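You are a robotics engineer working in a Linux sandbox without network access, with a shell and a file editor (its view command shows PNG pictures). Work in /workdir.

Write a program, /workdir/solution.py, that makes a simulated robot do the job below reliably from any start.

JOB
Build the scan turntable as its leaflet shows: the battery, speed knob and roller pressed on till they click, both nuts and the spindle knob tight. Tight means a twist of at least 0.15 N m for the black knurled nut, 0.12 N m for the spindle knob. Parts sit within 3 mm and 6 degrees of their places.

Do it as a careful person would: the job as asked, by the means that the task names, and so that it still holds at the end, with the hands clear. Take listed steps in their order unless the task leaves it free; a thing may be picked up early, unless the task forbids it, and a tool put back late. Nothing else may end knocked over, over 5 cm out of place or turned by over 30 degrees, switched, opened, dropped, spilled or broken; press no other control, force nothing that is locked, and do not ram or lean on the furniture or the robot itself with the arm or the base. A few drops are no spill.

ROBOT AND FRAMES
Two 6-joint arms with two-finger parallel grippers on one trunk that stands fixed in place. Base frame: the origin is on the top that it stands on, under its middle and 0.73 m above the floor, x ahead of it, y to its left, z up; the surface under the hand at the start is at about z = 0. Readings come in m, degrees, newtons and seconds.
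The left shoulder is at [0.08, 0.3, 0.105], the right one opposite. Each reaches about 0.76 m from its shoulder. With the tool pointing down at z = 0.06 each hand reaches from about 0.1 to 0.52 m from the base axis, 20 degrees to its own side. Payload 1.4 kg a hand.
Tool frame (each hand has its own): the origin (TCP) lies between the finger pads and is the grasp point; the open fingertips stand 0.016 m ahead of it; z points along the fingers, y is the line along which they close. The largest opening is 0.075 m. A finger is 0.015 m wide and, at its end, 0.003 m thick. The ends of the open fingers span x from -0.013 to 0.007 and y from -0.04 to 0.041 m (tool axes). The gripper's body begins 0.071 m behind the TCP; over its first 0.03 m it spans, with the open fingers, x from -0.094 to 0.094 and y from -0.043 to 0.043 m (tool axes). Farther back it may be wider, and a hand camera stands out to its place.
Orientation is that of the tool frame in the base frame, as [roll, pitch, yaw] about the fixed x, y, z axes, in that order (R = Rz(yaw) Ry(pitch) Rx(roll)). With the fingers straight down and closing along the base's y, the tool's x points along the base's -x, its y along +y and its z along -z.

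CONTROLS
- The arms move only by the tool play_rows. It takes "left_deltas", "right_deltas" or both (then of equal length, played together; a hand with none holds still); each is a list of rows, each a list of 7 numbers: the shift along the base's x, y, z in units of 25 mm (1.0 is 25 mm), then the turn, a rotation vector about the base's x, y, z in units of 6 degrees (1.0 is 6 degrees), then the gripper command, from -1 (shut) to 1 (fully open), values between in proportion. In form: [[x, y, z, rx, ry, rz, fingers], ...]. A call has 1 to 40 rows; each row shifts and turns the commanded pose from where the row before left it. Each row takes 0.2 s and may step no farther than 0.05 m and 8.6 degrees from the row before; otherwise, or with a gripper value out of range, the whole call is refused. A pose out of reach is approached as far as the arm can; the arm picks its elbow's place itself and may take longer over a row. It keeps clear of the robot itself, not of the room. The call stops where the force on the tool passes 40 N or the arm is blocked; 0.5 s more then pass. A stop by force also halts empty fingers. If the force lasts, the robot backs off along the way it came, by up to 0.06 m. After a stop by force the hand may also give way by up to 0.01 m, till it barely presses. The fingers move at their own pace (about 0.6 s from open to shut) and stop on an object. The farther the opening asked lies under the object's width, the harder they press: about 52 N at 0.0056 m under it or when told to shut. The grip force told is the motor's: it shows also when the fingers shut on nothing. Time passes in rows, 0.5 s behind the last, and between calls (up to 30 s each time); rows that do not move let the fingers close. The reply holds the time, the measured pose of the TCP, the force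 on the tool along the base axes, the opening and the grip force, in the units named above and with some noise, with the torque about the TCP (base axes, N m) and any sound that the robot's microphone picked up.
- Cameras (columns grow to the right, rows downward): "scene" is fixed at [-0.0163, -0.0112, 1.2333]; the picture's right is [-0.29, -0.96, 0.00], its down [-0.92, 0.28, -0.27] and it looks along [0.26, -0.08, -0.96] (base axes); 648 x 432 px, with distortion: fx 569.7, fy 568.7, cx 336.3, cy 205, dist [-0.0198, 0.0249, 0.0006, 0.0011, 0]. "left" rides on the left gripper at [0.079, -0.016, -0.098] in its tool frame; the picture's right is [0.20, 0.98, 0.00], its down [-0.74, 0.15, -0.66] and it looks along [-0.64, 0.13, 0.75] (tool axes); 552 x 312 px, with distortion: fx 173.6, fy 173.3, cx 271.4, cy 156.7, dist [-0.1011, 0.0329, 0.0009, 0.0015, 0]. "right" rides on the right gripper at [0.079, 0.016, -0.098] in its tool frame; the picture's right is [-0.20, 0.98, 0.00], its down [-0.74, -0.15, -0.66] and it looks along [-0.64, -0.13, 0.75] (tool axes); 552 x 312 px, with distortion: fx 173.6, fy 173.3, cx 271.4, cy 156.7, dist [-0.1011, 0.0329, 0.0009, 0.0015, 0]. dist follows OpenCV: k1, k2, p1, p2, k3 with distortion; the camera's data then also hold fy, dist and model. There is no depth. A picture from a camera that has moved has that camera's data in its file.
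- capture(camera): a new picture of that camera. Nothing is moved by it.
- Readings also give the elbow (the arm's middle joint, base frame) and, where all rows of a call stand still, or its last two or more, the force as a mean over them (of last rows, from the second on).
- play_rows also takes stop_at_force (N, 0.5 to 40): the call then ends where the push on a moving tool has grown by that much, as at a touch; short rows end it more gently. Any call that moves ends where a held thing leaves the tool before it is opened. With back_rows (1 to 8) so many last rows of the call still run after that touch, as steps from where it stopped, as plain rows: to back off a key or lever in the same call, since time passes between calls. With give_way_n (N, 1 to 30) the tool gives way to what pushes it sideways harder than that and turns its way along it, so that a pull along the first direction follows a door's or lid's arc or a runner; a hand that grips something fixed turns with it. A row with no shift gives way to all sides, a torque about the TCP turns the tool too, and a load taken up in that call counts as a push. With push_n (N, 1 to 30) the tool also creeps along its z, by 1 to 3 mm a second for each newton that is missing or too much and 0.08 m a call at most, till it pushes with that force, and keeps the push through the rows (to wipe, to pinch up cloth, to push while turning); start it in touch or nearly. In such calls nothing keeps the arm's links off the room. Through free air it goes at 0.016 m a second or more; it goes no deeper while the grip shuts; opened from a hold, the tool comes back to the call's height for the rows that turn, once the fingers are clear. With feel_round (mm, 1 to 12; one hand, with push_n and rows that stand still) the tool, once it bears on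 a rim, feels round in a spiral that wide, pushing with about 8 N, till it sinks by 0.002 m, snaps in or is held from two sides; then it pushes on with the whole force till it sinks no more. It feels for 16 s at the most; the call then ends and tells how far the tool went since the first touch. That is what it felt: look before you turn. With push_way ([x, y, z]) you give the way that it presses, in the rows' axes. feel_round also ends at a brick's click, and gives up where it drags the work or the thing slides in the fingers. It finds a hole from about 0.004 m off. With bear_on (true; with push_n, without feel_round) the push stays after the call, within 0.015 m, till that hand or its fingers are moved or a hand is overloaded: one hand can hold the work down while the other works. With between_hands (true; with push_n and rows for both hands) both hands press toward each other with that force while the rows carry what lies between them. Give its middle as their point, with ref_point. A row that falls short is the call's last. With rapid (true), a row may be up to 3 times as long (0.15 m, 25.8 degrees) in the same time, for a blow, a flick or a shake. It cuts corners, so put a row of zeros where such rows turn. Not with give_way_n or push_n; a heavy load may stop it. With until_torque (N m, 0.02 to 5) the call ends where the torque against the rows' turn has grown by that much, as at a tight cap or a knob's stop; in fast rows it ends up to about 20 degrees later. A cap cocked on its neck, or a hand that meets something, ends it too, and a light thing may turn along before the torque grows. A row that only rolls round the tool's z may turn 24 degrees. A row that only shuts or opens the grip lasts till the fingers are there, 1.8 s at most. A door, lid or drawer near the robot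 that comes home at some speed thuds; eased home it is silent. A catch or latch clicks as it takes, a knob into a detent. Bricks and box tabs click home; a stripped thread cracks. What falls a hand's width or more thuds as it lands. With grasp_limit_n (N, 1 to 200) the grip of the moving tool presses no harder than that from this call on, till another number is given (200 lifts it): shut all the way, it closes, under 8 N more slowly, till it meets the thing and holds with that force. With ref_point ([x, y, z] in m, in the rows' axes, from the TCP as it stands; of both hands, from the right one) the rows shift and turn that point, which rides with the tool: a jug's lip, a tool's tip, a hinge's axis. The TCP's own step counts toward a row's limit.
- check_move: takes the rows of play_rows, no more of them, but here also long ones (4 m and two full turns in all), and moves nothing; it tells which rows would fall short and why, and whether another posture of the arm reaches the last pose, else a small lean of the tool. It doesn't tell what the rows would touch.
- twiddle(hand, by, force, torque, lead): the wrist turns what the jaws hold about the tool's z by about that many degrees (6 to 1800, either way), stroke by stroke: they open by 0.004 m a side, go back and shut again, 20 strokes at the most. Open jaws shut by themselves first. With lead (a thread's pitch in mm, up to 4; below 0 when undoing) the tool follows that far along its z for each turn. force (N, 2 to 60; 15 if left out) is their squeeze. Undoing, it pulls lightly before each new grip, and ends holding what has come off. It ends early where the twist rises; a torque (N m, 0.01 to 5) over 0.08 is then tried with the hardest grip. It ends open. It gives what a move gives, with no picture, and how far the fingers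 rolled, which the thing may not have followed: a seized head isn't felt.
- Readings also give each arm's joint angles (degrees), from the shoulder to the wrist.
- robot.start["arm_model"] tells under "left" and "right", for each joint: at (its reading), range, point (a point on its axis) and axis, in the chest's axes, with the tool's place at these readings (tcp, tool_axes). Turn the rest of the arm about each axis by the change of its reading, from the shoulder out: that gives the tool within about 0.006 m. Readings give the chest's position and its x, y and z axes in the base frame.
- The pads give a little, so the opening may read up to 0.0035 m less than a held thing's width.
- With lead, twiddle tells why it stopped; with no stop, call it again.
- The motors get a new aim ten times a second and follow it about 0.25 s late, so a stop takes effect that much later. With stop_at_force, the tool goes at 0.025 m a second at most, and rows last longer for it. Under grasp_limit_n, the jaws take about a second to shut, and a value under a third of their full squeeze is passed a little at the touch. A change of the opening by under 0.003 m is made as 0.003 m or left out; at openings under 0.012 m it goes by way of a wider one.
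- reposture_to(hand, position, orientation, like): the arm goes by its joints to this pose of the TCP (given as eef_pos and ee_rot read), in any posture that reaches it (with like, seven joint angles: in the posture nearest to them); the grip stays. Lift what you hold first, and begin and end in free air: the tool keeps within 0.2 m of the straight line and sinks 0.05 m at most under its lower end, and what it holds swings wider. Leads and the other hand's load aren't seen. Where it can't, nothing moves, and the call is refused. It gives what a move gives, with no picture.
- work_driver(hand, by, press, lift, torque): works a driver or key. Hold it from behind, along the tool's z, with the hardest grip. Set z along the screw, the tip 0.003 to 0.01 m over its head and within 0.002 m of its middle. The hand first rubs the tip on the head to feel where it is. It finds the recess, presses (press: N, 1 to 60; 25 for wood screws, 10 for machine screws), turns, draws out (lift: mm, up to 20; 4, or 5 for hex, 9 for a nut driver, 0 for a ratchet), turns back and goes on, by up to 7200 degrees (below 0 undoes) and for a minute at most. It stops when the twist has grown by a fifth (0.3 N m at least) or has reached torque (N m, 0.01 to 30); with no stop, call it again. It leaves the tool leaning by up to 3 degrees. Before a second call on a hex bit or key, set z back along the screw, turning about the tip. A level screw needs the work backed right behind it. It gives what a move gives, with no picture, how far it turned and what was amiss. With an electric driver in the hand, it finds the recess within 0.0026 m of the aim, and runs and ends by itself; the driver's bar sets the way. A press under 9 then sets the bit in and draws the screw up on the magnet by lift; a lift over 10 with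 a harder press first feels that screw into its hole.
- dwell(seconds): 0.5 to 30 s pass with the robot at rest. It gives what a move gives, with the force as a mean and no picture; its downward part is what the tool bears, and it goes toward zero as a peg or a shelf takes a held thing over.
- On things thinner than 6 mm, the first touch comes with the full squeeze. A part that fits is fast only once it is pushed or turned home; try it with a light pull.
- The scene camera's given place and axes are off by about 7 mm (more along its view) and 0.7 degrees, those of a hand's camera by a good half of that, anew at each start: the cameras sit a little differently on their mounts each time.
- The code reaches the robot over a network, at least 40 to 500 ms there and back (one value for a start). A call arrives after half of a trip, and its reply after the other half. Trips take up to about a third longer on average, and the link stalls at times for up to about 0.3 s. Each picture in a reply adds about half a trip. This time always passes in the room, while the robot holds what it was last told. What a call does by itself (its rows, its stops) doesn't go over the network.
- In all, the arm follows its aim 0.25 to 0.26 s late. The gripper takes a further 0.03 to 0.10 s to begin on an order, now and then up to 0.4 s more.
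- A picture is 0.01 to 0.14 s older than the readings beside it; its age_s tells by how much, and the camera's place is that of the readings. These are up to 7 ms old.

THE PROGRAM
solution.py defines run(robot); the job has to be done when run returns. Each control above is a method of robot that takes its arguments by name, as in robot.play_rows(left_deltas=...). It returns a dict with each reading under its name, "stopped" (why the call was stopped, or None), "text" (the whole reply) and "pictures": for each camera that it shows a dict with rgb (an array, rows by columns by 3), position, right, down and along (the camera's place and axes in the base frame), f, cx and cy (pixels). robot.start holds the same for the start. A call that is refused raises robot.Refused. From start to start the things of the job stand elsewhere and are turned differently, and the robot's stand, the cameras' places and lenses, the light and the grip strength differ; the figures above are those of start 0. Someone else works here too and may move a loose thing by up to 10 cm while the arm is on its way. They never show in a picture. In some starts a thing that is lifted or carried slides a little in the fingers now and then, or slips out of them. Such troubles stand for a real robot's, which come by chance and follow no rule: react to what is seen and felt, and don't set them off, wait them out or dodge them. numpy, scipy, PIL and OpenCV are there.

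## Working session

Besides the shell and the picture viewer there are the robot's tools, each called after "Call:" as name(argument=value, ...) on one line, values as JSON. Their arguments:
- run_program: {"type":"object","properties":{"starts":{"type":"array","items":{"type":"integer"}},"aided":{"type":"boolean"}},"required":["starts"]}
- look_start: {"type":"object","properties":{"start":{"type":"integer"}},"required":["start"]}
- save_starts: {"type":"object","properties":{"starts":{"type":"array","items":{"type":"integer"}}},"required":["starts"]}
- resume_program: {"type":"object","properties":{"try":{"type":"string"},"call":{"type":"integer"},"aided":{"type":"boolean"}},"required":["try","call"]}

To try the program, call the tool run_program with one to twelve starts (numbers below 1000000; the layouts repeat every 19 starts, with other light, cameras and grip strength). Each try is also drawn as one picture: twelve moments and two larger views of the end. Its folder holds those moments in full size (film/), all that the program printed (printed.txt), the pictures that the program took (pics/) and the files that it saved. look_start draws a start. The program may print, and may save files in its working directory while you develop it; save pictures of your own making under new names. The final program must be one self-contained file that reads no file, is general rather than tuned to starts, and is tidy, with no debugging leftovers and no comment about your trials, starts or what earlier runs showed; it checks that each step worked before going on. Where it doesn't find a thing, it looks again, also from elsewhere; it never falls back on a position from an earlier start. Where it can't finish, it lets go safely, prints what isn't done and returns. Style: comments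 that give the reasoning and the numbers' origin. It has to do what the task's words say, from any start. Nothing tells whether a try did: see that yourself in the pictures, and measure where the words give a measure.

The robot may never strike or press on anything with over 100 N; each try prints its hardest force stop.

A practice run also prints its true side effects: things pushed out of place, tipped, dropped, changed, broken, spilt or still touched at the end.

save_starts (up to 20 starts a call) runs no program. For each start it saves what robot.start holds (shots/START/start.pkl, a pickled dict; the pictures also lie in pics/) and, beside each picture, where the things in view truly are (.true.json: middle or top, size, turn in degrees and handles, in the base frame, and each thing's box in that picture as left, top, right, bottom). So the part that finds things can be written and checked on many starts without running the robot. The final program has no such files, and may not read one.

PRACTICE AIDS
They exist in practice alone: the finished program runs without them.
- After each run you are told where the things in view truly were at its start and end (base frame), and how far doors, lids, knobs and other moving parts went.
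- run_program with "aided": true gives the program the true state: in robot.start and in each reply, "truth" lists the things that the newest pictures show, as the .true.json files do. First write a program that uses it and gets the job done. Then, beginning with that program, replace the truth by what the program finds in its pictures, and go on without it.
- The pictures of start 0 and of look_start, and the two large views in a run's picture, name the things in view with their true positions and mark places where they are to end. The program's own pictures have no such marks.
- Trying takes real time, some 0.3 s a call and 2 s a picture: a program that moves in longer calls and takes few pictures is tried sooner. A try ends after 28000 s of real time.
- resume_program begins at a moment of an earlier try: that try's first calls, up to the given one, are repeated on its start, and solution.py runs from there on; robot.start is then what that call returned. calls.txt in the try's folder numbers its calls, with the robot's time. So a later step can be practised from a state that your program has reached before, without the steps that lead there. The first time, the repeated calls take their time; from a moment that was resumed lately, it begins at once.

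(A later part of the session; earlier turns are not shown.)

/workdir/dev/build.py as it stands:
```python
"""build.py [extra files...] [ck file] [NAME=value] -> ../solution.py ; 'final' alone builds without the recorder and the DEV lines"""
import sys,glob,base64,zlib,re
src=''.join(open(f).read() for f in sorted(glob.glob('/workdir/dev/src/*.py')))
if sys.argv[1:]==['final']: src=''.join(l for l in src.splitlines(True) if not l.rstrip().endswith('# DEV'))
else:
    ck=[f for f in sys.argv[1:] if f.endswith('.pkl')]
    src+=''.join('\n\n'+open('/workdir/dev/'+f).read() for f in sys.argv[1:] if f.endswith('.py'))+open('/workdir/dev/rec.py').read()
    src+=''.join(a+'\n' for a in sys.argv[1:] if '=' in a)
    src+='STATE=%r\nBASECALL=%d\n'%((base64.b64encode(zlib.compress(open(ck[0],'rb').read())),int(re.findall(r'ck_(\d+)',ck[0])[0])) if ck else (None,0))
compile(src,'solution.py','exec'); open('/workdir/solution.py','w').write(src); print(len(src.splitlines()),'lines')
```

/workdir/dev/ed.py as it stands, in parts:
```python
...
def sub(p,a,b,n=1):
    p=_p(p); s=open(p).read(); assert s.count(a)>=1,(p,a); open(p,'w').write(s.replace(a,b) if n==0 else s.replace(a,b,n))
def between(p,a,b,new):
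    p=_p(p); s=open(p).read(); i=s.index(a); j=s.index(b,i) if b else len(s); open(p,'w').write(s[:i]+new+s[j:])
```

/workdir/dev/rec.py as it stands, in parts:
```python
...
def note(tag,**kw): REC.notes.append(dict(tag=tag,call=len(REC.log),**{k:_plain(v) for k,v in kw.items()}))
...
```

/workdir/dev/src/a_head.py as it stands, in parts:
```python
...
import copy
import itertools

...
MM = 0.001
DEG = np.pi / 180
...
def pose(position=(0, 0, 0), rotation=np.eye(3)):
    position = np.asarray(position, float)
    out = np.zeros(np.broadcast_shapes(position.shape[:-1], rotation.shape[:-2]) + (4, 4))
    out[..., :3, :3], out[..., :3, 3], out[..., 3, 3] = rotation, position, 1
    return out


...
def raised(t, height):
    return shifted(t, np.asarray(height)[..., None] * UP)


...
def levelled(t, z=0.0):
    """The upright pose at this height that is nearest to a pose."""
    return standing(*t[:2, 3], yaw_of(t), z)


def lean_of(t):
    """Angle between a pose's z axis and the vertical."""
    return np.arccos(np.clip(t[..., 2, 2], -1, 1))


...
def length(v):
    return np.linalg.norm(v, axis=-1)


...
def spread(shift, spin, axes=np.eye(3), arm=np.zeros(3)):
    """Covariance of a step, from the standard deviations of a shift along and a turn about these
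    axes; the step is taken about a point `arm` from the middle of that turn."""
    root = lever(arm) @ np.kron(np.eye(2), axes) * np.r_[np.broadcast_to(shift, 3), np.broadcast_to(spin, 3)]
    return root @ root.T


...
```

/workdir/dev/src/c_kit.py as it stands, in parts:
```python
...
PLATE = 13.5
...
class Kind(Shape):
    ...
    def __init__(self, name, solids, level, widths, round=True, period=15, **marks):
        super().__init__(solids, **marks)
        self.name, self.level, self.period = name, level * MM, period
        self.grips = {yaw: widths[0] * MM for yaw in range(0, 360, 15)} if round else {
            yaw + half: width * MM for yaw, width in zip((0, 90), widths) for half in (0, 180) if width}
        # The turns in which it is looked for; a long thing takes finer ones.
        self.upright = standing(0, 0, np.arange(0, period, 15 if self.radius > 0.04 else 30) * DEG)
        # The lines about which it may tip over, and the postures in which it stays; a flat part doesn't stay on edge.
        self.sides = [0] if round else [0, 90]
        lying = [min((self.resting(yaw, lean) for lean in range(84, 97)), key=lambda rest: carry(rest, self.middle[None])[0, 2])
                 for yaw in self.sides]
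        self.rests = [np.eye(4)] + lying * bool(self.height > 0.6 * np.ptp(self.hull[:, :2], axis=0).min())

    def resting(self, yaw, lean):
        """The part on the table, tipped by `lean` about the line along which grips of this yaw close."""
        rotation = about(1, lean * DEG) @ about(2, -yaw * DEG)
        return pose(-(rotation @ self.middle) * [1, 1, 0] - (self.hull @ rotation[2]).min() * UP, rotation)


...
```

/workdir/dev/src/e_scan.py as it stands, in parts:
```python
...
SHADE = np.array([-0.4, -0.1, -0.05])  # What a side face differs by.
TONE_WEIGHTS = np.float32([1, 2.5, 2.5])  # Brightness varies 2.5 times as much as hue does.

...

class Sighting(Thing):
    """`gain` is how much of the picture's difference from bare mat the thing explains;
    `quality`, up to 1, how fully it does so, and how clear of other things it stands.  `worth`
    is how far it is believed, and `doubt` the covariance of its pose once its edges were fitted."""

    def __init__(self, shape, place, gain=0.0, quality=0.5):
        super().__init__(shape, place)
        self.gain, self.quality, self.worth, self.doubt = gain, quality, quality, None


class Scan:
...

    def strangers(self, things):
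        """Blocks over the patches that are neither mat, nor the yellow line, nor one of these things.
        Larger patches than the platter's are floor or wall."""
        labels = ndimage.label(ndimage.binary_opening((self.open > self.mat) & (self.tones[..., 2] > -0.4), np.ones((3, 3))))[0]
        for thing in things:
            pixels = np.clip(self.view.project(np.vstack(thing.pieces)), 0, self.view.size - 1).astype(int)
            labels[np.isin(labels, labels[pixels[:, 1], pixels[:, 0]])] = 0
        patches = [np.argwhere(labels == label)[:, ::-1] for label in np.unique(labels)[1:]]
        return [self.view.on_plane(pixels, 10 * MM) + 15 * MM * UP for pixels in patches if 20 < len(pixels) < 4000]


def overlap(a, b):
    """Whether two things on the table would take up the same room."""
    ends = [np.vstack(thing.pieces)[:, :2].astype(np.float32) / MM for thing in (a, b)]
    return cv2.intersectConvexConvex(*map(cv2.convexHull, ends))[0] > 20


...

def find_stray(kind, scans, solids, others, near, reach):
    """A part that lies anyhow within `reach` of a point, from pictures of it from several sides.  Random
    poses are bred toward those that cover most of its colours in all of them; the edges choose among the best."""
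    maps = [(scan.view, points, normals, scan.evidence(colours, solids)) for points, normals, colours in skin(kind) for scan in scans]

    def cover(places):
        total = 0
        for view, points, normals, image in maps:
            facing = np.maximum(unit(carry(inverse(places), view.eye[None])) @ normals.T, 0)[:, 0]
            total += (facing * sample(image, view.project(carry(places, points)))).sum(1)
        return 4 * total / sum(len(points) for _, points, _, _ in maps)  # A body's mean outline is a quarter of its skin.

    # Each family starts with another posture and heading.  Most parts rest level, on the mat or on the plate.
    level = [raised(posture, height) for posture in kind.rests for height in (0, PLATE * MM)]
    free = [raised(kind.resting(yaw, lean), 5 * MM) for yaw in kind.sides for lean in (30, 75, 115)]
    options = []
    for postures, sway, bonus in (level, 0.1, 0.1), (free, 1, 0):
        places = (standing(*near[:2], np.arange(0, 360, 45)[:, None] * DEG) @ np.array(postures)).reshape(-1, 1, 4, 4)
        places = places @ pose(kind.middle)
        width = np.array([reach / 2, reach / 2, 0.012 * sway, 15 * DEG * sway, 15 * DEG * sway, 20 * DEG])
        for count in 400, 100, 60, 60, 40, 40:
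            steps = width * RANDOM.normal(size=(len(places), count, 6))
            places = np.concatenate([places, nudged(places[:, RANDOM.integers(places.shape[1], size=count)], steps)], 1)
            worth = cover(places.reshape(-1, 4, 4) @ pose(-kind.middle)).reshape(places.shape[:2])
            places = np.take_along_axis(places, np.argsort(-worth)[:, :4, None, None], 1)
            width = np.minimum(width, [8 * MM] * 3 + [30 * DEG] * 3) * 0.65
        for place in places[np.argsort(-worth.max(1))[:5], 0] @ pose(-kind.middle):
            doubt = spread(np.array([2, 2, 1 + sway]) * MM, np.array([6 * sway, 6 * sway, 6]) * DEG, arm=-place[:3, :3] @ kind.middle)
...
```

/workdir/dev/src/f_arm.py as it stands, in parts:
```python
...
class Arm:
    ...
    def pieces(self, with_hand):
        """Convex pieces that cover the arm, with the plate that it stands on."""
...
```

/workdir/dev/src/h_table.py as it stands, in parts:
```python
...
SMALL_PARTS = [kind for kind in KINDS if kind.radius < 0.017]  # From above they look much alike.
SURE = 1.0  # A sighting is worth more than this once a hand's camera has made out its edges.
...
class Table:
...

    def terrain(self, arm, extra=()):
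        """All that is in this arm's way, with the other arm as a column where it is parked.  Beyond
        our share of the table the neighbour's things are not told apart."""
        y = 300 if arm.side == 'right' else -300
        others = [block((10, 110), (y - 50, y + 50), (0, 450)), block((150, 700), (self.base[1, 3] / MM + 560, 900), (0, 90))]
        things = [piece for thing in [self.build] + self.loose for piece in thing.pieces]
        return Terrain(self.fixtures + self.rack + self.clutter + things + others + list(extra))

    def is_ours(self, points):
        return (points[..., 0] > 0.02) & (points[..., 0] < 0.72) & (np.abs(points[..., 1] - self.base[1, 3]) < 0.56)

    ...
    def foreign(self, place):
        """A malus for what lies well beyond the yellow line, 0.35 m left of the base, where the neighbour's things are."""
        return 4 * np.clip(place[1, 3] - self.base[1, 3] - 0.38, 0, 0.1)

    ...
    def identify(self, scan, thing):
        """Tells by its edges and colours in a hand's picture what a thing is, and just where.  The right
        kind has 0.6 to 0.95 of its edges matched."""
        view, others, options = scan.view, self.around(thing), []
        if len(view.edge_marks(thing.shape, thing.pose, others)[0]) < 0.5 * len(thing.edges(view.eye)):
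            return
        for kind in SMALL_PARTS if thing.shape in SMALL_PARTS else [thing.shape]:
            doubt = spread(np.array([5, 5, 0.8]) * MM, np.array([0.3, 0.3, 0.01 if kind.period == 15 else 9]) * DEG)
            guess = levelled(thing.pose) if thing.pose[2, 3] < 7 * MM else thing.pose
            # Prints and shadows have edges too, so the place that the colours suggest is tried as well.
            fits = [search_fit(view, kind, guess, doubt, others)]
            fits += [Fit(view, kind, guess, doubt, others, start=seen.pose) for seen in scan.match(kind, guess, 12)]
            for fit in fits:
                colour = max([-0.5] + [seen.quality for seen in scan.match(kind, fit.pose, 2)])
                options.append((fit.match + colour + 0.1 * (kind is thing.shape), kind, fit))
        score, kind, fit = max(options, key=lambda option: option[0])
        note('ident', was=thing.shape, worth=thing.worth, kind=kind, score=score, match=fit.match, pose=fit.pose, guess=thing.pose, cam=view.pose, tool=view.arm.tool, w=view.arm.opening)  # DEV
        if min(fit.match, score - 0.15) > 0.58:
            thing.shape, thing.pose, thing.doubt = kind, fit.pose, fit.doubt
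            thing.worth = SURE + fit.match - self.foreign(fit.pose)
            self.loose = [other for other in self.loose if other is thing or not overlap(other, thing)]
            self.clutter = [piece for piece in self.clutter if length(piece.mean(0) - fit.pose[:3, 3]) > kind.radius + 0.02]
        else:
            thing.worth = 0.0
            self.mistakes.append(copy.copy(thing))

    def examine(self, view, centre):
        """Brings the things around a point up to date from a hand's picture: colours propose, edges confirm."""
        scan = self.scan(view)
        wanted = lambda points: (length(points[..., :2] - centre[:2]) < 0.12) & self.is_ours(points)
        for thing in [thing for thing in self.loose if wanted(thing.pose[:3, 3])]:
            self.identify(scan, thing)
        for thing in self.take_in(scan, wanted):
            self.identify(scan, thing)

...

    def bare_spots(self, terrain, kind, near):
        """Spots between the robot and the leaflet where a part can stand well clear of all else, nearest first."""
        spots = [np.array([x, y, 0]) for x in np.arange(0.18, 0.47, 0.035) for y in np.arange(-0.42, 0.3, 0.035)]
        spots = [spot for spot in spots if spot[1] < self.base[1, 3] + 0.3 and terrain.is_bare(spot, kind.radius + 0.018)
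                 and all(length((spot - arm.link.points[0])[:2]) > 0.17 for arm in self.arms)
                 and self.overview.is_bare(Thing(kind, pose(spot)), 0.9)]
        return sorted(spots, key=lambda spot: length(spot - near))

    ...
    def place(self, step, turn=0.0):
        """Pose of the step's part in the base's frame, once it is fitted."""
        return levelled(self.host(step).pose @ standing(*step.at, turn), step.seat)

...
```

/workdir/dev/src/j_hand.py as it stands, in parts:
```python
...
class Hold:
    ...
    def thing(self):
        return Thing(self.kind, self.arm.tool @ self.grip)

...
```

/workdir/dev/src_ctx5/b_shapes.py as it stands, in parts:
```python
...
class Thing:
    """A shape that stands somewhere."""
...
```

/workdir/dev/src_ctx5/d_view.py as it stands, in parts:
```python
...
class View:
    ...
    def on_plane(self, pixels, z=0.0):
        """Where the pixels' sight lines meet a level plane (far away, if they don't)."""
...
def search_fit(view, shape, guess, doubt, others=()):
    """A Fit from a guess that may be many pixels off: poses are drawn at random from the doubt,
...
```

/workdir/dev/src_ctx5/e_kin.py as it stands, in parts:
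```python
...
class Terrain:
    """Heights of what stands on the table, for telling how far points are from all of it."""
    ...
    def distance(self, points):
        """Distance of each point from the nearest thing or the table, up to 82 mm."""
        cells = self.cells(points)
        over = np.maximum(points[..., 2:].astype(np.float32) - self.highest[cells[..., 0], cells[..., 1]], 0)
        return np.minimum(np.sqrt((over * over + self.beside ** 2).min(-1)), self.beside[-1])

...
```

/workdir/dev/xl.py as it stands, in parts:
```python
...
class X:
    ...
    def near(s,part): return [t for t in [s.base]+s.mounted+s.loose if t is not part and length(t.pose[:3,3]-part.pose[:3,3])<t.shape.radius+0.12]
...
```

```bash
cd /workdir/dev; sed -n 60,174p src/b_shapes.py; cat t92.py; cat y1.py y2.py
```

```text
    def __init__(self, size, low, high, colour, sign=0):
        self.low_corner, self.high_corner = np.r_[-np.array(size) / 2, low] * MM, np.r_[np.array(size) / 2, high] * MM
        self.colour, self.sign = colour, sign

    def hides(self, points, run):
        enter, leave = slab_span(points, run, self.low_corner + SKIN, self.high_corner - SKIN)
        return np.maximum(enter.max(1), 0) < np.minimum(leave.min(1), 1)

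    def edges(self, eye, pitch):
        """With a sign, only the outline is given: between its own faces the contrast is poor."""
        (x0, y0, z0), (x1, y1, z1) = self.low_corner, self.high_corner
        corners = np.array([[x0, y0], [x1, y0], [x1, y1], [x0, y1]])
        out = []
        for a, b in zip(corners, np.roll(corners, -1, 0)):
            facing = (eye[:2] - a) @ [b[1] - a[1], a[0] - b[0]] > 0
            if facing:
                out.append(line_edge([*a, z0], [*b, z0], self.sign, pitch))
            if not (facing and self.sign):
                out.append(line_edge([*a, z1], [*b, z1], self.sign, pitch))
            out.append(line_edge([*a, z0], [*a, z1], 0, pitch))
        return out

    def surface(self, pitch):
        axes = [np.linspace(a, b, 2 + int((b - a) / (2 * pitch))) for a, b in zip(self.low_corner, self.high_corner)]
        grid = np.stack(np.meshgrid(*axes, indexing='ij'), -1)
        return np.vstack([side.reshape(-1, 3) for side in (grid[0], grid[-1], grid[:, 0], grid[:, -1])])


class Ball:
    def __init__(self, radius, z, colour):
        self.radius, self.middle, self.colour = radius * MM, z * MM * UP, colour

    def hides(self, points, run):
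        off = points - self.middle
        nearest = np.clip(-(off * run).sum(1) / (run * run).sum(1), 0, 1)
        return length(off + nearest[:, None] * run) < self.radius - SKIN

    def edges(self, eye, pitch):
        way = unit(eye - self.middle)
        across = unit(np.cross(UP + 1e-6, way))
        axes = np.array([across, np.cross(way, across), way])
        rim = circle_edge(0, 0, self.radius, 0, 0, pitch)
        return [np.c_[rim[:, :3] @ axes + self.middle, rim[:, 3:6] @ axes, rim[:, 6]]]

    def surface(self, pitch):
        angles = np.arange(pitch / 2, np.pi * self.radius, pitch) / self.radius
        return np.vstack([circle_edge(0, 0, self.radius * np.sin(a), self.radius * np.cos(a), 0, pitch)[:, :3]
                          for a in angles]) + self.middle


class Shape:
    """Solids, and the edges of holes and rims on their tops: rings (x, y, radius, z, sign) and
    frames (x, y, length, width, z, sign).  `patches` are flat solids that only lend their colour."""

    def __init__(self, solids, rings=(), frames=(), patches=(), pitch=1.5):
        self.solids, self.pitch = solids, pitch * MM
        holes = [Cylinder(radius, z, z, 'hole', (x, y)) for x, y, radius, z, sign in rings if sign > 0]
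        self.patches = [(patch.surface(4 * MM), patch.colour) for patch in [*patches, *holes]]
        self.marks = [circle_edge(*np.multiply(ring[:4], MM), ring[4], self.pitch) for ring in rings]
        for x, y, a, b, z, sign in frames:
            corners = (np.array([[-a, -b, 0], [a, -b, 0], [a, b, 0], [-a, b, 0]]) / 2 + [x, y, z]) * MM
            self.marks += [line_edge(p, q, sign, self.pitch) for p, q in zip(corners, np.roll(corners, -1, 0))]
        self.pieces = [solid.surface(4 * MM) for solid in solids]  # Points on each solid's sides.
        self.hull = np.vstack(self.pieces)
        self.height = self.hull[:, 2].max()
        self.radius = length(self.hull[:, :2]).max()
        self.middle = UP * self.height / 2

    def hides(self, points, eye):
        run = eye - points
        run = np.where(np.abs(run) < 1e-9, 1e-9, run)
        return np.any([solid.hides(points, run) for solid in self.solids], 0)

    def edges(self, eye):
        """The edge points that can be seen from `eye`.  A side that mirrors its surroundings shows none."""
        plain = [solid for solid in self.solids if solid.colour != 'mirror']
        rows = np.vstack(self.marks + [edge for solid in plain for edge in solid.edges(eye, self.pitch)])
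        return rows[~self.hides(rows[:, :3], eye)]


class Thing:
    """A shape that stands somewhere."""

    def __init__(self, shape, place):
        self.shape, self.pose = shape, place

    @property
    def pieces(self):
        return [carry(self.pose, piece) for piece in self.shape.pieces]

    def hides(self, points, eye):
        back = inverse(self.pose)
        return self.shape.hides(carry(back, points), carry(back, eye[None])[0])

    def edges(self, eye):
        rows = self.shape.edges(carry(inverse(self.pose), eye[None])[0])
        return np.c_[carry(self.pose, rows[:, :3]), rows[:, 3:6] @ self.pose[:3, :3].T, rows[:, 6]]


class Assembly:
    """Several things that are seen as one shape."""

    def __init__(self, things):
        self.things = list(things)

    @property
    def pieces(self):
        return [piece for thing in self.things for piece in thing.pieces]

    def hides(self, points, eye):
        return np.any([thing.hides(points, eye) for thing in self.things], 0)

    def edges(self, eye):
        rows = np.vstack([thing.edges(eye) for thing in self.things])
        return rows[~self.hides(rows[:, :3], eye)]
"""find_stray on the drop experiment's pictures"""
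from t91 import *
def cases():
    for d in sorted(glob.glob('/workdir/runs/033_*')):
        R=rec(os.path.basename(d)); J=job0(R); G={}
        for n in R['notes']:
            if n['tag']=='fell': key=n['call']
            if n['tag']=='peer': G.setdefault(key,[]).append(n)
        for key,N in G.items(): yield R,J,key,N
def scans_of(R,J,N):
    S=[]
    for n in N:
        v=View(pic_of(R,n['call'])); v.pose=n['cam']
        for piece in hand_pieces(n['w']): v.blank(carry(n['tool'],piece),3)
        S.append(Scan(v,J.table.fixtures))
    return S
if __name__=='__main__':
  ST=pickle.load(open('/tmp/ST.pkl','rb')) if os.path.exists('/tmp/ST.pkl') else {}; nb=0; T=[]; Lb=[]; sel=[int(a) for a in sys.argv[1:]]
  for i,(R,J,key,N) in enumerate(cases()):
    if sel and i not in sel: continue
    tb=J.table; kind=KIND[N[0]['kind']]; t=N[0]['truth']; c=np.array(t['centre']); S=scans_of(R,J,N); t0=time.time()
    v=View(pic_of(R,key)); v.pose=next(n for n in R['notes'] if n['tag']=='fell' and n['call']==key)['cam']@v.told; tb.loose=[]
    for a in J.arms: a.joints=PARKED
    if (i,0) not in ST: tb.take_stock(v); ST[i,0]=[(x.shape.name,x.pose) for x in tb.loose if x.worth>0.5]
    L=[Thing(KIND[k],p) for k,p in ST[i,0] if length(p[:2,3]-c[:2])>0.02+0.5*KIND[k].radius]; t0=time.time()
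    solids=[(p,s.colour) for x in L for s,p in zip(x.shape.solids,x.pieces)]+[(p,s.colour) for s,p in zip(BASE.solids,Thing(BASE,tb.base).pieces)]+[(p,'wood') for p in tb.rack]
    s=find_stray(kind,S,solids,[tb.build],c+RANDOM.normal(size=3)*0.005,0.02)
    e=(carry(s.pose,kind.middle[None])[0]-c)*1e3; lean=np.degrees(lean_of(s.pose)); bad=length(e)>5 or abs(lean-t['tilt'])>12
    bad=(length(e)>7 or abs(lean-t['tilt'])>15) and t['tilt']<125; nb+=bad
    if bad or sel: print(i,kind.name[-5:],'z%.0f t%d>%.0f'%(c[2]*1e3,t['tilt'],lean),'e%.0f c%.2f m%.2f'%(length(e),s.gain,s.quality),'a%.0f'%np.degrees(np.arccos(unit(S[0].view.eye-c)@unit(S[-1].view.eye-c))),'%.0fs'%(time.time()-t0),end=' | ')
    if bad or sel:
        for sc in S: T.append(cv2.resize(overlay(sc.view,[(kind,s.pose)],3,25),(230,230))); Lb.append(str(i))
  pickle.dump(ST,open('/tmp/ST.pkl','wb')); print('bad',nb)
  mont(T[:48],8,labels=Lb[:48])
TNAME={'speed controller':CONTROLLER,'battery pack':BATTERY,'can motor':MOTOR,'speed knob':SPEED_KNOB,'drive roller':ROLLER,'idler wheel':IDLER,'drum wheel':DRUM,'ball post':POST,'motor bridge':BRIDGE,'black knurled nut':NUT,'scan platter':PLATTER,'spindle knob':SPINDLE_KNOB,'marker peg':PEG}
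class DevJob(Job):
    """checkpoints, and a line of print for each step"""
    def work(s,step):
        checkpoint(s); n=len(REC.notes); c=len(REC.log)
        try: s.persist(lambda setbacks: s.advance(step, setbacks), TRIES)
        finally: print(summary(step,REC.notes[n:],len(REC.log)-c,c+BASECALL),end='; ')
    def run(s):
        if not STATE: s.prepare()
        try:
            for step in STEPS[s.done:LAST]: s.work(step); s.done+=1
        except Setback: print('GAVE UP'); return
        checkpoint(s); s.overlook()
def summary(step,N,calls,c):
    g=lambda t:[n for n in N if n['tag']==t]; o='%d %s %s p%d'%(c,step.kind.name[-4:],''.join(n['arm'][0] for n in g('move')),sum(n['depth']<step.rim for n in g('peck')))
    if g('sink') and g('sink')[-1]['rocks']: o+=' r%d'%g('sink')[-1]['rocks']
    if g('stroke'): o+=' s%d T%.2f'%(len(g('stroke')),g('stroke')[-1]['T'])
    if g('inspect'): o+=' m'+','.join('%.0f'%(i['match']*100) for i in g('inspect'))
    return o
LAST=99; TRIES=4
def run(robot):
    s=restore() if STATE else DevJob(robot); s.robot=robot
    for a in s.arms: a.robot=robot
    if not hasattr(s,'thread'):  # old checkpoint
        s.thread=None
        for a in s.arms:
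            a.command=a.motors.forward(a.aim); a.follow(a.lifted(a.joints,0.17)); P=a.motors.forward(a.joints)
            a.read(robot.reposture_to(hand=a.side,position=P[:3,3].tolist(),orientation=Rotation.from_matrix(P[:3,:3]).as_euler('xyz',degrees=True).tolist(),like=np.insert(np.degrees(a.joints),2,0).tolist())); a.take_stand(); a.command=P
    s.run()
# drop experiment: each part is let slip on its way to the base
def drop_during(arm,rng,action):
    rows0=arm.rows; state=dict(done=False)
    def rows(course,span):
        r,c=rows0(course,span)
        if not state['done'] and len(r)>6:
            k=int(rng.integers(2,len(r))); state['done']=True; note('drop',row=k,of=len(r))
            arm.span=arm.opening+0.012
            for x in r[k:]: x[6]=2*arm.span/WIDEST-1
        return r,c
    arm.rows=rows
    try: action()
    finally: del arm.rows
class DropJob(Job):
    def run(s):
        s.prepare(); checkpoint(s); rng=np.random.default_rng(int(abs(s.table.base[0,3])*1e6))
        for i in rng.permutation([0,1,2,3,4,5,6,7,8,10,11,13,14,15,16]):
            st=STEPS[i]; kind=st.kind; step=Step(kind,np.array(st.at)/MM if not st.host else {CONTROLLER:PINS,MOTOR:MOTOR_RING,PLATTER:SPINDLE}[st.host],110,100,100,1)
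            try:
                s.table.loose=[]; s.table.take_stock(s.overlook())
                if not any(map(s.table.trusts,s.table.parts(kind))): continue
                move=plan_move(s.table,s.arms,step,0); s.pick(move); arm=move.arm
                goal=arm.lifted(arm.link.inverse(raised(s.table.base@s.table.place(step,move.turn),0.01)@inverse(s.hold.grip)),0.15)
                before=[t['centre'] for t in REC.truth if TNAME.get(t['name']) is kind]
                drop_during(arm,rng,lambda:s.travel(arm,goal)); s.hold=None; s.overlook()
                T=[t for t in REC.truth if TNAME.get(t['name']) is kind]
                old=[t.pose[:3,3] for t in s.table.loose if t.shape is kind]
                T=[t for t in T if t['tilt']>5 or all(length(o[:2]-t['centre'][:2])>0.012 for o in old)]
                note('fell',kind=kind,truth=T,cam=s.scene_error)
                print(kind.name[-4:],*['%d/%d'%(t['tilt'],t['foot_top_z'][0]*1e3) for t in T[:1]],end='; ')
                for t in T[:1]:
                    if t['tilt']>20 or t['foot_top_z'][0]>0.008:
                        for _ in range(2):
                            v=s.peer(np.array(t['centre']))
                            if v: note('peer',kind=kind,cam=v.pose,tool=v.arm.tool,w=v.arm.opening,base=s.table.base,truth=t)
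            except (Setback,s.robot.Refused) as e:
                try: s.recover()
                except (Setback,s.robot.Refused): s.hold=None
def run(robot): DropJob(robot).run()
```

```bash
cd /workdir/dev; sed -n 88,168p src/e_kin.py; cat ed.py; cat mock.py | head -120
```

```text
def finger_corners(side, opening):
    """Corners of the sections of the finger on the -y or +y side."""
    return np.array([[[x, side * (opening / 2 + y), s[0]] for x in s[1:3] for y in s[3:5]] for s in FINGER])


class FingerOutline:
    """The dark fingers' outline as their own camera sees it; it can be fitted like a shape."""

    def __init__(self, opening):
        self.rows = []
        for side in -1, 1:
            corners = finger_corners(side, opening)
            line = np.vstack([corners[5::-1, 3], corners[:1, 2], corners[:5, 0]])
            self.rows += [line_edge(a, b, side, 2 * MM) for a, b in zip(line, line[1:])]

    def edges(self, eye):
        return np.vstack(self.rows)


def block(*ranges):
    """Corners of a box, from its ranges of x, y and z in mm."""
    return np.array(list(itertools.product(*ranges))) * MM


def hand_pieces(opening):
    """Convex pieces of the gripper, as points in the tool frame."""
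    pieces = [block((-94, 14), (-48, 48), (-101, -66)), block((-80, -8), (-36, 36), (-200, -101))]
    for side in (-1, 1):
        corners = finger_corners(side, opening)
        pieces += [corners[i:i + 2].reshape(-1, 3) for i in range(len(corners) - 1)]
    return pieces


def finger_balls(opening):
    """Balls (x, y, z, radius in the tool frame) that fill the fingers, from the tips back."""
    balls = []
    for z in np.array([14.7, 11, 7, 2, -3, -9, -15, -22, -30, -39, -49, -60, -74]) * MM:
        far, near, inner, outer = (np.interp(-z, -FINGER[:, 0], column) for column in FINGER.T[1:])
        radius = max(outer - inner, 2.6 * MM) / 2
        for x in np.linspace(far + radius, near - radius, 5):
            balls += [[x, side * (opening / 2 + inner + radius), z, radius] for side in (-1, 1)]
    return np.array(balls)


def body_balls(camera):
    """The same for the gripper's body, the wrist, and the camera on its stalk."""
    balls = [[x, y, -84, 19] for x in np.linspace(-76, -4, 5) for y in (-30, -10, 10, 30)]
    balls += [[-44, 0, z, 38] for z in (-125, -160)] + [[x, 0, -108, 13] for x in (25, 45)]
    return np.vstack([np.array(balls) * MM, [*(camera + np.array([4, 0, -5]) * MM), 21 * MM]])


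class Terrain:
    """Heights of what stands on the table, for telling how far points are from all of it."""
    CELL = 2 * MM
    CORNER, CELLS = np.array([-0.2, -0.9]), np.array([550, 900])
    RANGES = np.array([0, 1, 2, 3, 4, 6, 8, 11, 14, 18, 23, 29, 36, 46])  # In cells.

    def __init__(self, pieces):
        """Each convex piece counts as solid from its highest point down."""
        heights = np.zeros(self.CELLS, np.float32)
        for piece in sorted(pieces, key=lambda points: points[:, 2].max()):
            cv2.fillConvexPoly(heights, cv2.convexHull(self.cells(piece)[:, ::-1].copy()), float(piece[:, 2].max()))
        layers = [heights]
        for step in np.diff(self.RANGES):
            layers.append(cv2.dilate(layers[-1], cv2.getStructuringElement(cv2.MORPH_ELLIPSE, (2 * step + 1,) * 2)))
        self.highest = np.stack(layers, -1)  # The highest top within each range.
        self.beside = (np.r_[0, (self.RANGES[1:] + self.RANGES[:-1]) / 2] * self.CELL).astype(np.float32)

    def cells(self, points):
        return np.clip((points[..., :2] - self.CORNER) / self.CELL + 0.5, 0, self.CELLS - 1).astype(np.int32)

    def distance(self, points):
        """Distance of each point from the nearest thing or the table, up to 82 mm."""
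        cells = self.cells(points)
        over = np.maximum(points[..., 2:].astype(np.float32) - self.highest[cells[..., 0], cells[..., 1]], 0)
        return np.minimum(np.sqrt((over * over + self.beside ** 2).min(-1)), self.beside[-1])

    def is_bare(self, point, radius):
        """Whether nothing stands within this radius of a point on the table."""
        return self.highest[(*self.cells(point), np.searchsorted(self.beside, min(radius, self.beside[-1])))] == 0
import glob
def _p(p): return '/workdir/dev/'+(p if p.endswith('.py') else 'src/'+p+'.py')
def sub(p,a,b,n=1):
    p=_p(p); s=open(p).read(); assert s.count(a)>=1,(p,a); open(p,'w').write(s.replace(a,b) if n==0 else s.replace(a,b,n))
def between(p,a,b,new):
    p=_p(p); s=open(p).read(); i=s.index(a); j=s.index(b,i) if b else len(s); open(p,'w').write(s[:i]+new+s[j:])
"""kinematic stand-in with perfect sight, to catch crashes and planning gaps before a real run"""
import os; os.environ['OMP_NUM_THREADS']='1'; os.environ['OPENBLAS_NUM_THREADS']='1'
import sys,pickle,json,glob,numpy as np
sys.path.insert(0,'/workdir'); import importlib; S=importlib.import_module('solution')
class F:
    def __init__(s,view,shape,guess,doubt,*a,**k): s.pose,s.doubt,s.match,s.count=guess,doubt,.9,100
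S.Fit=S.search_fit=F; S.Calibration.learn=lambda s,v:True; S.checkpoint=lambda o:0
def _stock(s,view):
    s.overview=type('O',(),dict(is_bare=lambda *a:True))()
    if not hasattr(s,'once'): s.once=1; s.loose=[S.Sighting(S.TNAME[t['name']],S.standing(*t['centre'][:2],np.radians(t['yaw']))) for t in M.truth if t['name'] in S.TNAME]
def _exam(s,view,c):
    for t in s.loose: t.worth,t.doubt=1.5,np.eye(6)
S.Table.blind_spots=lambda s:[]; S.Table.take_stock=_stock; S.Table.examine=_exam; S.find_base=lambda *a:[S.standing(*b['centre'][:2],np.radians(b['yaw'])) for b in M.truth if 'base' in b['name']][0]
S.Table.chart=lambda s,v:setattr(s,'fixtures',S.MAST.pieces+S.find_leaflets(v,s.base))
G=dict(w=0,ins=None,turn=0)
def wrap(cls,name,before):
    f=getattr(cls,name)
    def g(s,*a,**k): before(s,*a); return f(s,*a,**k)
    setattr(cls,name,g)
def on_pick(s,move):
    G.update(w=move.width-.002,ins=None,turn=0); M.truth[:]=[t for t in M.truth if np.hypot(*(np.array(t['centre'][:2])-move.part.pose[:2,3]))>.01]
wrap(S.Job,'pick',on_pick); wrap(S.Insertion,'run',lambda s,*a:G.update(ins=s,n=0)); wrap(S.Insertion,'peck',lambda s,*a:G.update(n=G['n']+1)); wrap(S.Job,'let_go',lambda s:G.update(ins=None)); wrap(S.Job,'tighten',lambda s:G.update(ins=None))
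class Mock:
    Refused=ValueError
    def __init__(s,st):
        s.start=pickle.load(open(f'/workdir/shots/{st}/start.pkl','rb')); s.truth=[]
        for f in sorted(glob.glob(f'/workdir/shots/{st}/pics/*.true.json'))[::-1]: s.truth+=[t for t in json.load(open(f))['things'] if not any(t['centre']==u['centre'] for u in s.truth)]
        b=[t for t in s.truth if 'base' in t['name']][0]; s.r=dict(s.start); s.start['truth']=[]
        for n,k in S.TNAME.items():   # the lists are cut at 16: put what is missing on free spots
            for _ in range(sum(st.kind is k for st in S.STEPS)-sum(t['name']==n for t in s.truth)):
                p=max(([x,y] for x in np.arange(.15,.45,.03) for y in np.arange(-.5,.2,.03)),key=lambda p:min(np.hypot(p[0]-t['centre'][0],p[1]-t['centre'][1])-max(t['size'][:2])*.6 for t in s.truth))
                s.truth.append(dict(name=n,centre=p+[0],yaw=0,tilt=0,foot_top_z=[0,.02],size=[.02]*3))
        s.k={d:S.Arm(s,d) for d in('left','right')}; s.T={d:a.tool for d,a in s.k.items()}
    def play_rows(s,**kw):
        s.r['heard']=None; s.r['stopped']=None
        for d in s.T:
            if d+'_deltas' not in kw: continue
            for row in kw[d+'_deltas']:
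                st=np.array(row[:6])*np.repeat([.025,6*S.DEG],3); assert S.length(st[:3])<=.05 and S.length(st[3:])<=8.6*S.DEG,row
                s.T[d]=S.nudged(s.T[d],st); s.r[d+'_opening']=max(G['w'],(row[6]+1)/2*.075)
                if row[6]==-1 and 'until_torque' in kw:
                    G['turn']-=st[5]
                    if G['turn']>38: s.r['stopped']='torque grew'; break
            T=s.T[d]; I=G['ins']; f=0
            if I:
                floor=I.step.rim if G['n']<3 else I.step.rim-.003 if I.step.finish=='screw' and not G['turn'] else I.step.seat
                pen=max(0,floor-(T@I.hold.grip)[2,3]); T=S.raised(T,pen); f=pen*600
                if f>16: s.r['heard']='snap'
            s.r[d+'_wrist_force']=[0,0,f]; s.r[d+'_ft_torque']=[0,0,.05+.5*(G['turn']>38 and 'until_torque' not in kw)]
            if s.r['stopped']: s.T[d]=T
            s.r[d+'_eef_pos']=T[:3,3]; s.r[d+'_ee_rot']=S.Rotation.from_matrix(T[:3,:3]).as_euler('xyz',degrees=True); s.r[d+'_joint angles']=np.insert(np.degrees(s.k[d].motors.inverse(T)),2,0); s.__dict__.setdefault('M',{})[d]=T
        return dict(s.r,pictures={})
    def check_move(s,**k): return dict(text='')
    def capture(s,camera):
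        p=dict(s.start['pictures'][camera])
        if camera!='scene':
            C=s.M[camera]@s.k[camera].told_mount; p.update(position=C[:3,3],right=C[:3,0],down=C[:3,1],along=C[:3,2])
        return dict(pictures={camera:p},truth=s.truth)
if __name__=='__main__':
    os.chdir('/tmp'); S.SLACK=S.SLACK*0
    for st in sys.argv[1:]: print('== start',st); M=Mock(int(st)); S.run(M)
```

```bash
cd /workdir/dev; cp -r src src_bak12; sed -n 1,19p src/a_head.py; cat t91.py | head -30; cat > /tmp/e1.py <<'EOF'
from ed import *
sub('a_head','import itertools','import functools\nimport itertools')
# kit
sub('c_kit',"""np.ptp(self.hull[:, :2], axis=0).min())
""","""np.ptp(self.hull[:, :2], axis=0).min())
        # The leans from which it safely falls back on its foot.
        topples = np.arctan2(np.ptp(self.pieces[0][:, :2], axis=0).min(), self.height) / DEG
        self.tips = [lean for lean in range(-30, 31, 15) if abs(lean) <= max(0, topples - 18)]
""")
sub('e_scan','''    is how far it is believed, and `doubt` the covariance of its pose once its edges were fitted."""
''','''    is how far it is believed, and `doubt` the covariance of its pose."""
''')
sub('e_scan',"self.gain, self.quality, self.worth, self.doubt = gain, quality, quality, None","self.gain, self.quality, self.worth, self.doubt = gain, quality, quality, ROUGHLY")
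sub('e_scan','''class Sighting(Thing):''','''def astray(place):
    """Whether a part at this place does not stand on the mat, as it does at first."""
    return lean_of(place) > 6 * DEG or place[2, 3] > 5 * MM


class Sighting(Thing):''')
sub('e_scan',"TONE_WEIGHTS = ","ROUGHLY = spread(3 * MM, 3 * DEG)\nTONE_WEIGHTS = ")
sub('e_scan','''    def strangers(self, things):''','''    def news(self, earlier):
        """For each pixel, how plainly something has turned up there since an earlier scan by the same camera."""
        change = cv2.GaussianBlur((self.tones - earlier.tones) * TONE_WEIGHTS, (0, 0), 1)
        return np.float32(length(change) * (self.open - self.mat) * earlier.open)

    def strangers(self, things):''')
sub('e_scan','''def find_stray(kind, scans, solids, others, near, reach):
    """A part that lies anyhow within `reach` of a point,''','''def find_stray(kind, scans, solids, others, near):
    """A part that lies anyhow within some 2 cm of a point on the table or the build,''')
sub('e_scan',"for height in (0, PLATE * MM)]","for height in {0, PLATE * MM, near[2]}]")
sub('e_scan',"raised(kind.resting(yaw, lean), 5 * MM) for","raised(kind.resting(yaw, lean), near[2] / 2 + 5 * MM) for")
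sub('e_scan',"np.array([reach / 2, reach / 2, 0.012 * sway,","np.array([0.012, 0.012, (0.012 + near[2] / 3) * sway,")
# table
sub('h_table','''    def terrain(self, arm, extra=()):''','''    def terrain(self, arm, extra=(), without=None):''')
sub('h_table',"for thing in [self.build] + self.loose for piece in thing.pieces]\n        return Terrain","for thing in [self.build] + self.loose if thing is not without for piece in thing.pieces]\n        return Terrain")
sub('h_table','''        for kind in SMALL_PARTS if thing.shape in SMALL_PARTS else [thing.shape]:
''','''        if astray(thing.pose):  # Its colours have been weighed already.
            fit = search_fit(view, thing.shape, thing.pose, thing.doubt + spread(1.5 * MM, 2 * DEG), others)
            note('ident2', kind=thing.shape, match=fit.match, pose=fit.pose, guess=thing.pose, cam=view.pose, tool=view.arm.tool, w=view.arm.opening)  # DEV
            return self.confirm(thing, thing.shape, fit, fit.match > 0.42)
        for kind in SMALL_PARTS if thing.shape in SMALL_PARTS else [thing.shape]:
''')
sub('h_table',"guess = levelled(thing.pose) if thing.pose[2, 3] < 7 * MM else thing.pose","guess = levelled(thing.pose)")
between('h_table',"        if min(fit.match, score - 0.15) > 0.58:","    def examine",'''        self.confirm(thing, kind, fit, min(fit.match, score - 0.15) > 0.58)

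    def confirm(self, thing, kind, fit, holds):
        """Takes a thing to be of this kind and where this fit has it, or else to be a mistake."""
        if holds:
            thing.shape, thing.pose, thing.doubt = kind, fit.pose, fit.doubt
            thing.worth = SURE + fit.match - self.foreign(fit.pose)
            self.loose = [other for other in self.loose if other is thing or not overlap(other, thing)]
            self.clutter = [piece for piece in self.clutter if length(piece.mean(0) - fit.pose[:3, 3]) > kind.radius + 0.02]
        else:
            thing.worth = 0.0
            self.mistakes.append(copy.copy(thing))

''')
sub('h_table','''    def bare_spots(self''','''    def solids(self, things):
        """The convex pieces of the build, the rack and these things, with their colours."""
        things = [Thing(thing.shape, self.base @ thing.pose) for thing in self.fitted] + things
        return [(piece, solid.colour) for thing in things for piece, solid in zip(thing.pieces, thing.shape.solids)] + [
            (piece, 'wood') for piece in self.rack]

    def leads(self, view, signs, count):
        """The points on the table or the build at which a picture has most of these signs, the plainest first."""
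        signs, build = cv2.GaussianBlur(signs, (0, 0), 2.5), Terrain(self.build.pieces + self.rack)
        pixels = np.argwhere((signs == cv2.dilate(signs, np.ones((15, 15)))) & (signs > 0.03))[:, ::-1]
        leads, heights = [], np.arange(0.1, -MM, -0.5 * MM)
        for pixel in sorted(pixels, key=lambda pixel: -signs[pixel[1], pixel[0]]):
            ray = np.linspace(view.on_plane(pixel, heights[0]), view.on_plane(pixel, heights[-1]), len(heights))
            leads.append(ray[np.argmax(build.distance(ray) == 0)])
        return [lead for lead in leads if self.is_ours(lead) and not self.foreign(pose(lead))][:count]

    def bare_spots(self''')
EOF
python /tmp/e1.py; python build.py y1.py
```

```text
"""Builds the scan turntable as its leaflet shows."""

import copy
import itertools

import cv2
import numpy as np
from scipy import ndimage
from scipy.optimize import least_squares
from scipy.spatial import ConvexHull
from scipy.spatial.transform import Rotation

MM = 0.001
DEG = np.pi / 180
UP = np.array([0.0, 0.0, 1.0])
RANDOM = np.random.default_rng(0)


class Setback(Exception):
"""stock regression: first stock picture of each run, the true parts' worth"""
from t69 import *
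DropJob=DevJob
def job0(R):
    class U(pickle.Unpickler):
        def persistent_load(s,k): return None if k=='REC' else globals()[k]
    return U(open(min(glob.glob(R['dir']+'/ck_*.pkl'),key=lambda f:int(f.split('_')[-1][:-4])),'rb')).load()
if __name__=='__main__':
  W=[]
  for d in sorted(glob.glob('/workdir/runs/03[12]_*/ck_*'),key=os.path.dirname)[::1]:
    d=os.path.dirname(d)
    if d in W: continue
    W.append(d); R=rec(os.path.basename(d)); J=job0(R); tb=J.table; n=next(n for n in R['notes'] if n['tag']=='stock')
    v=View(pic_of(R,n['call'])); v.pose=n['cam']; tb.loose=[]; tb.take_stock(v); o=[]
    for t in R['log'][n['call']-1][2]['truth']:
        if t['name'] not in TNAME: continue
        s=[s for s in tb.loose if length(s.pose[:2,3]-t['centre'][:2])<0.015]
        if not s or s[0].shape is not TNAME[t['name']] or s[0].worth<0.7: o.append('%s(%.0f,%.0f):%s'%(t['name'][-6:],*np.array(t['centre'][:2])*1e3,'%s %.2f'%(s[0].shape.name[-4:],s[0].worth) if s else '-'))
    print(os.path.basename(d)[1:],' '.join(o))
2433 linesTraceback (most recent call last):
  File "/tmp/e1.py", line 1, in <module>
    from ed import *
ModuleNotFoundError: No module named 'ed'
```

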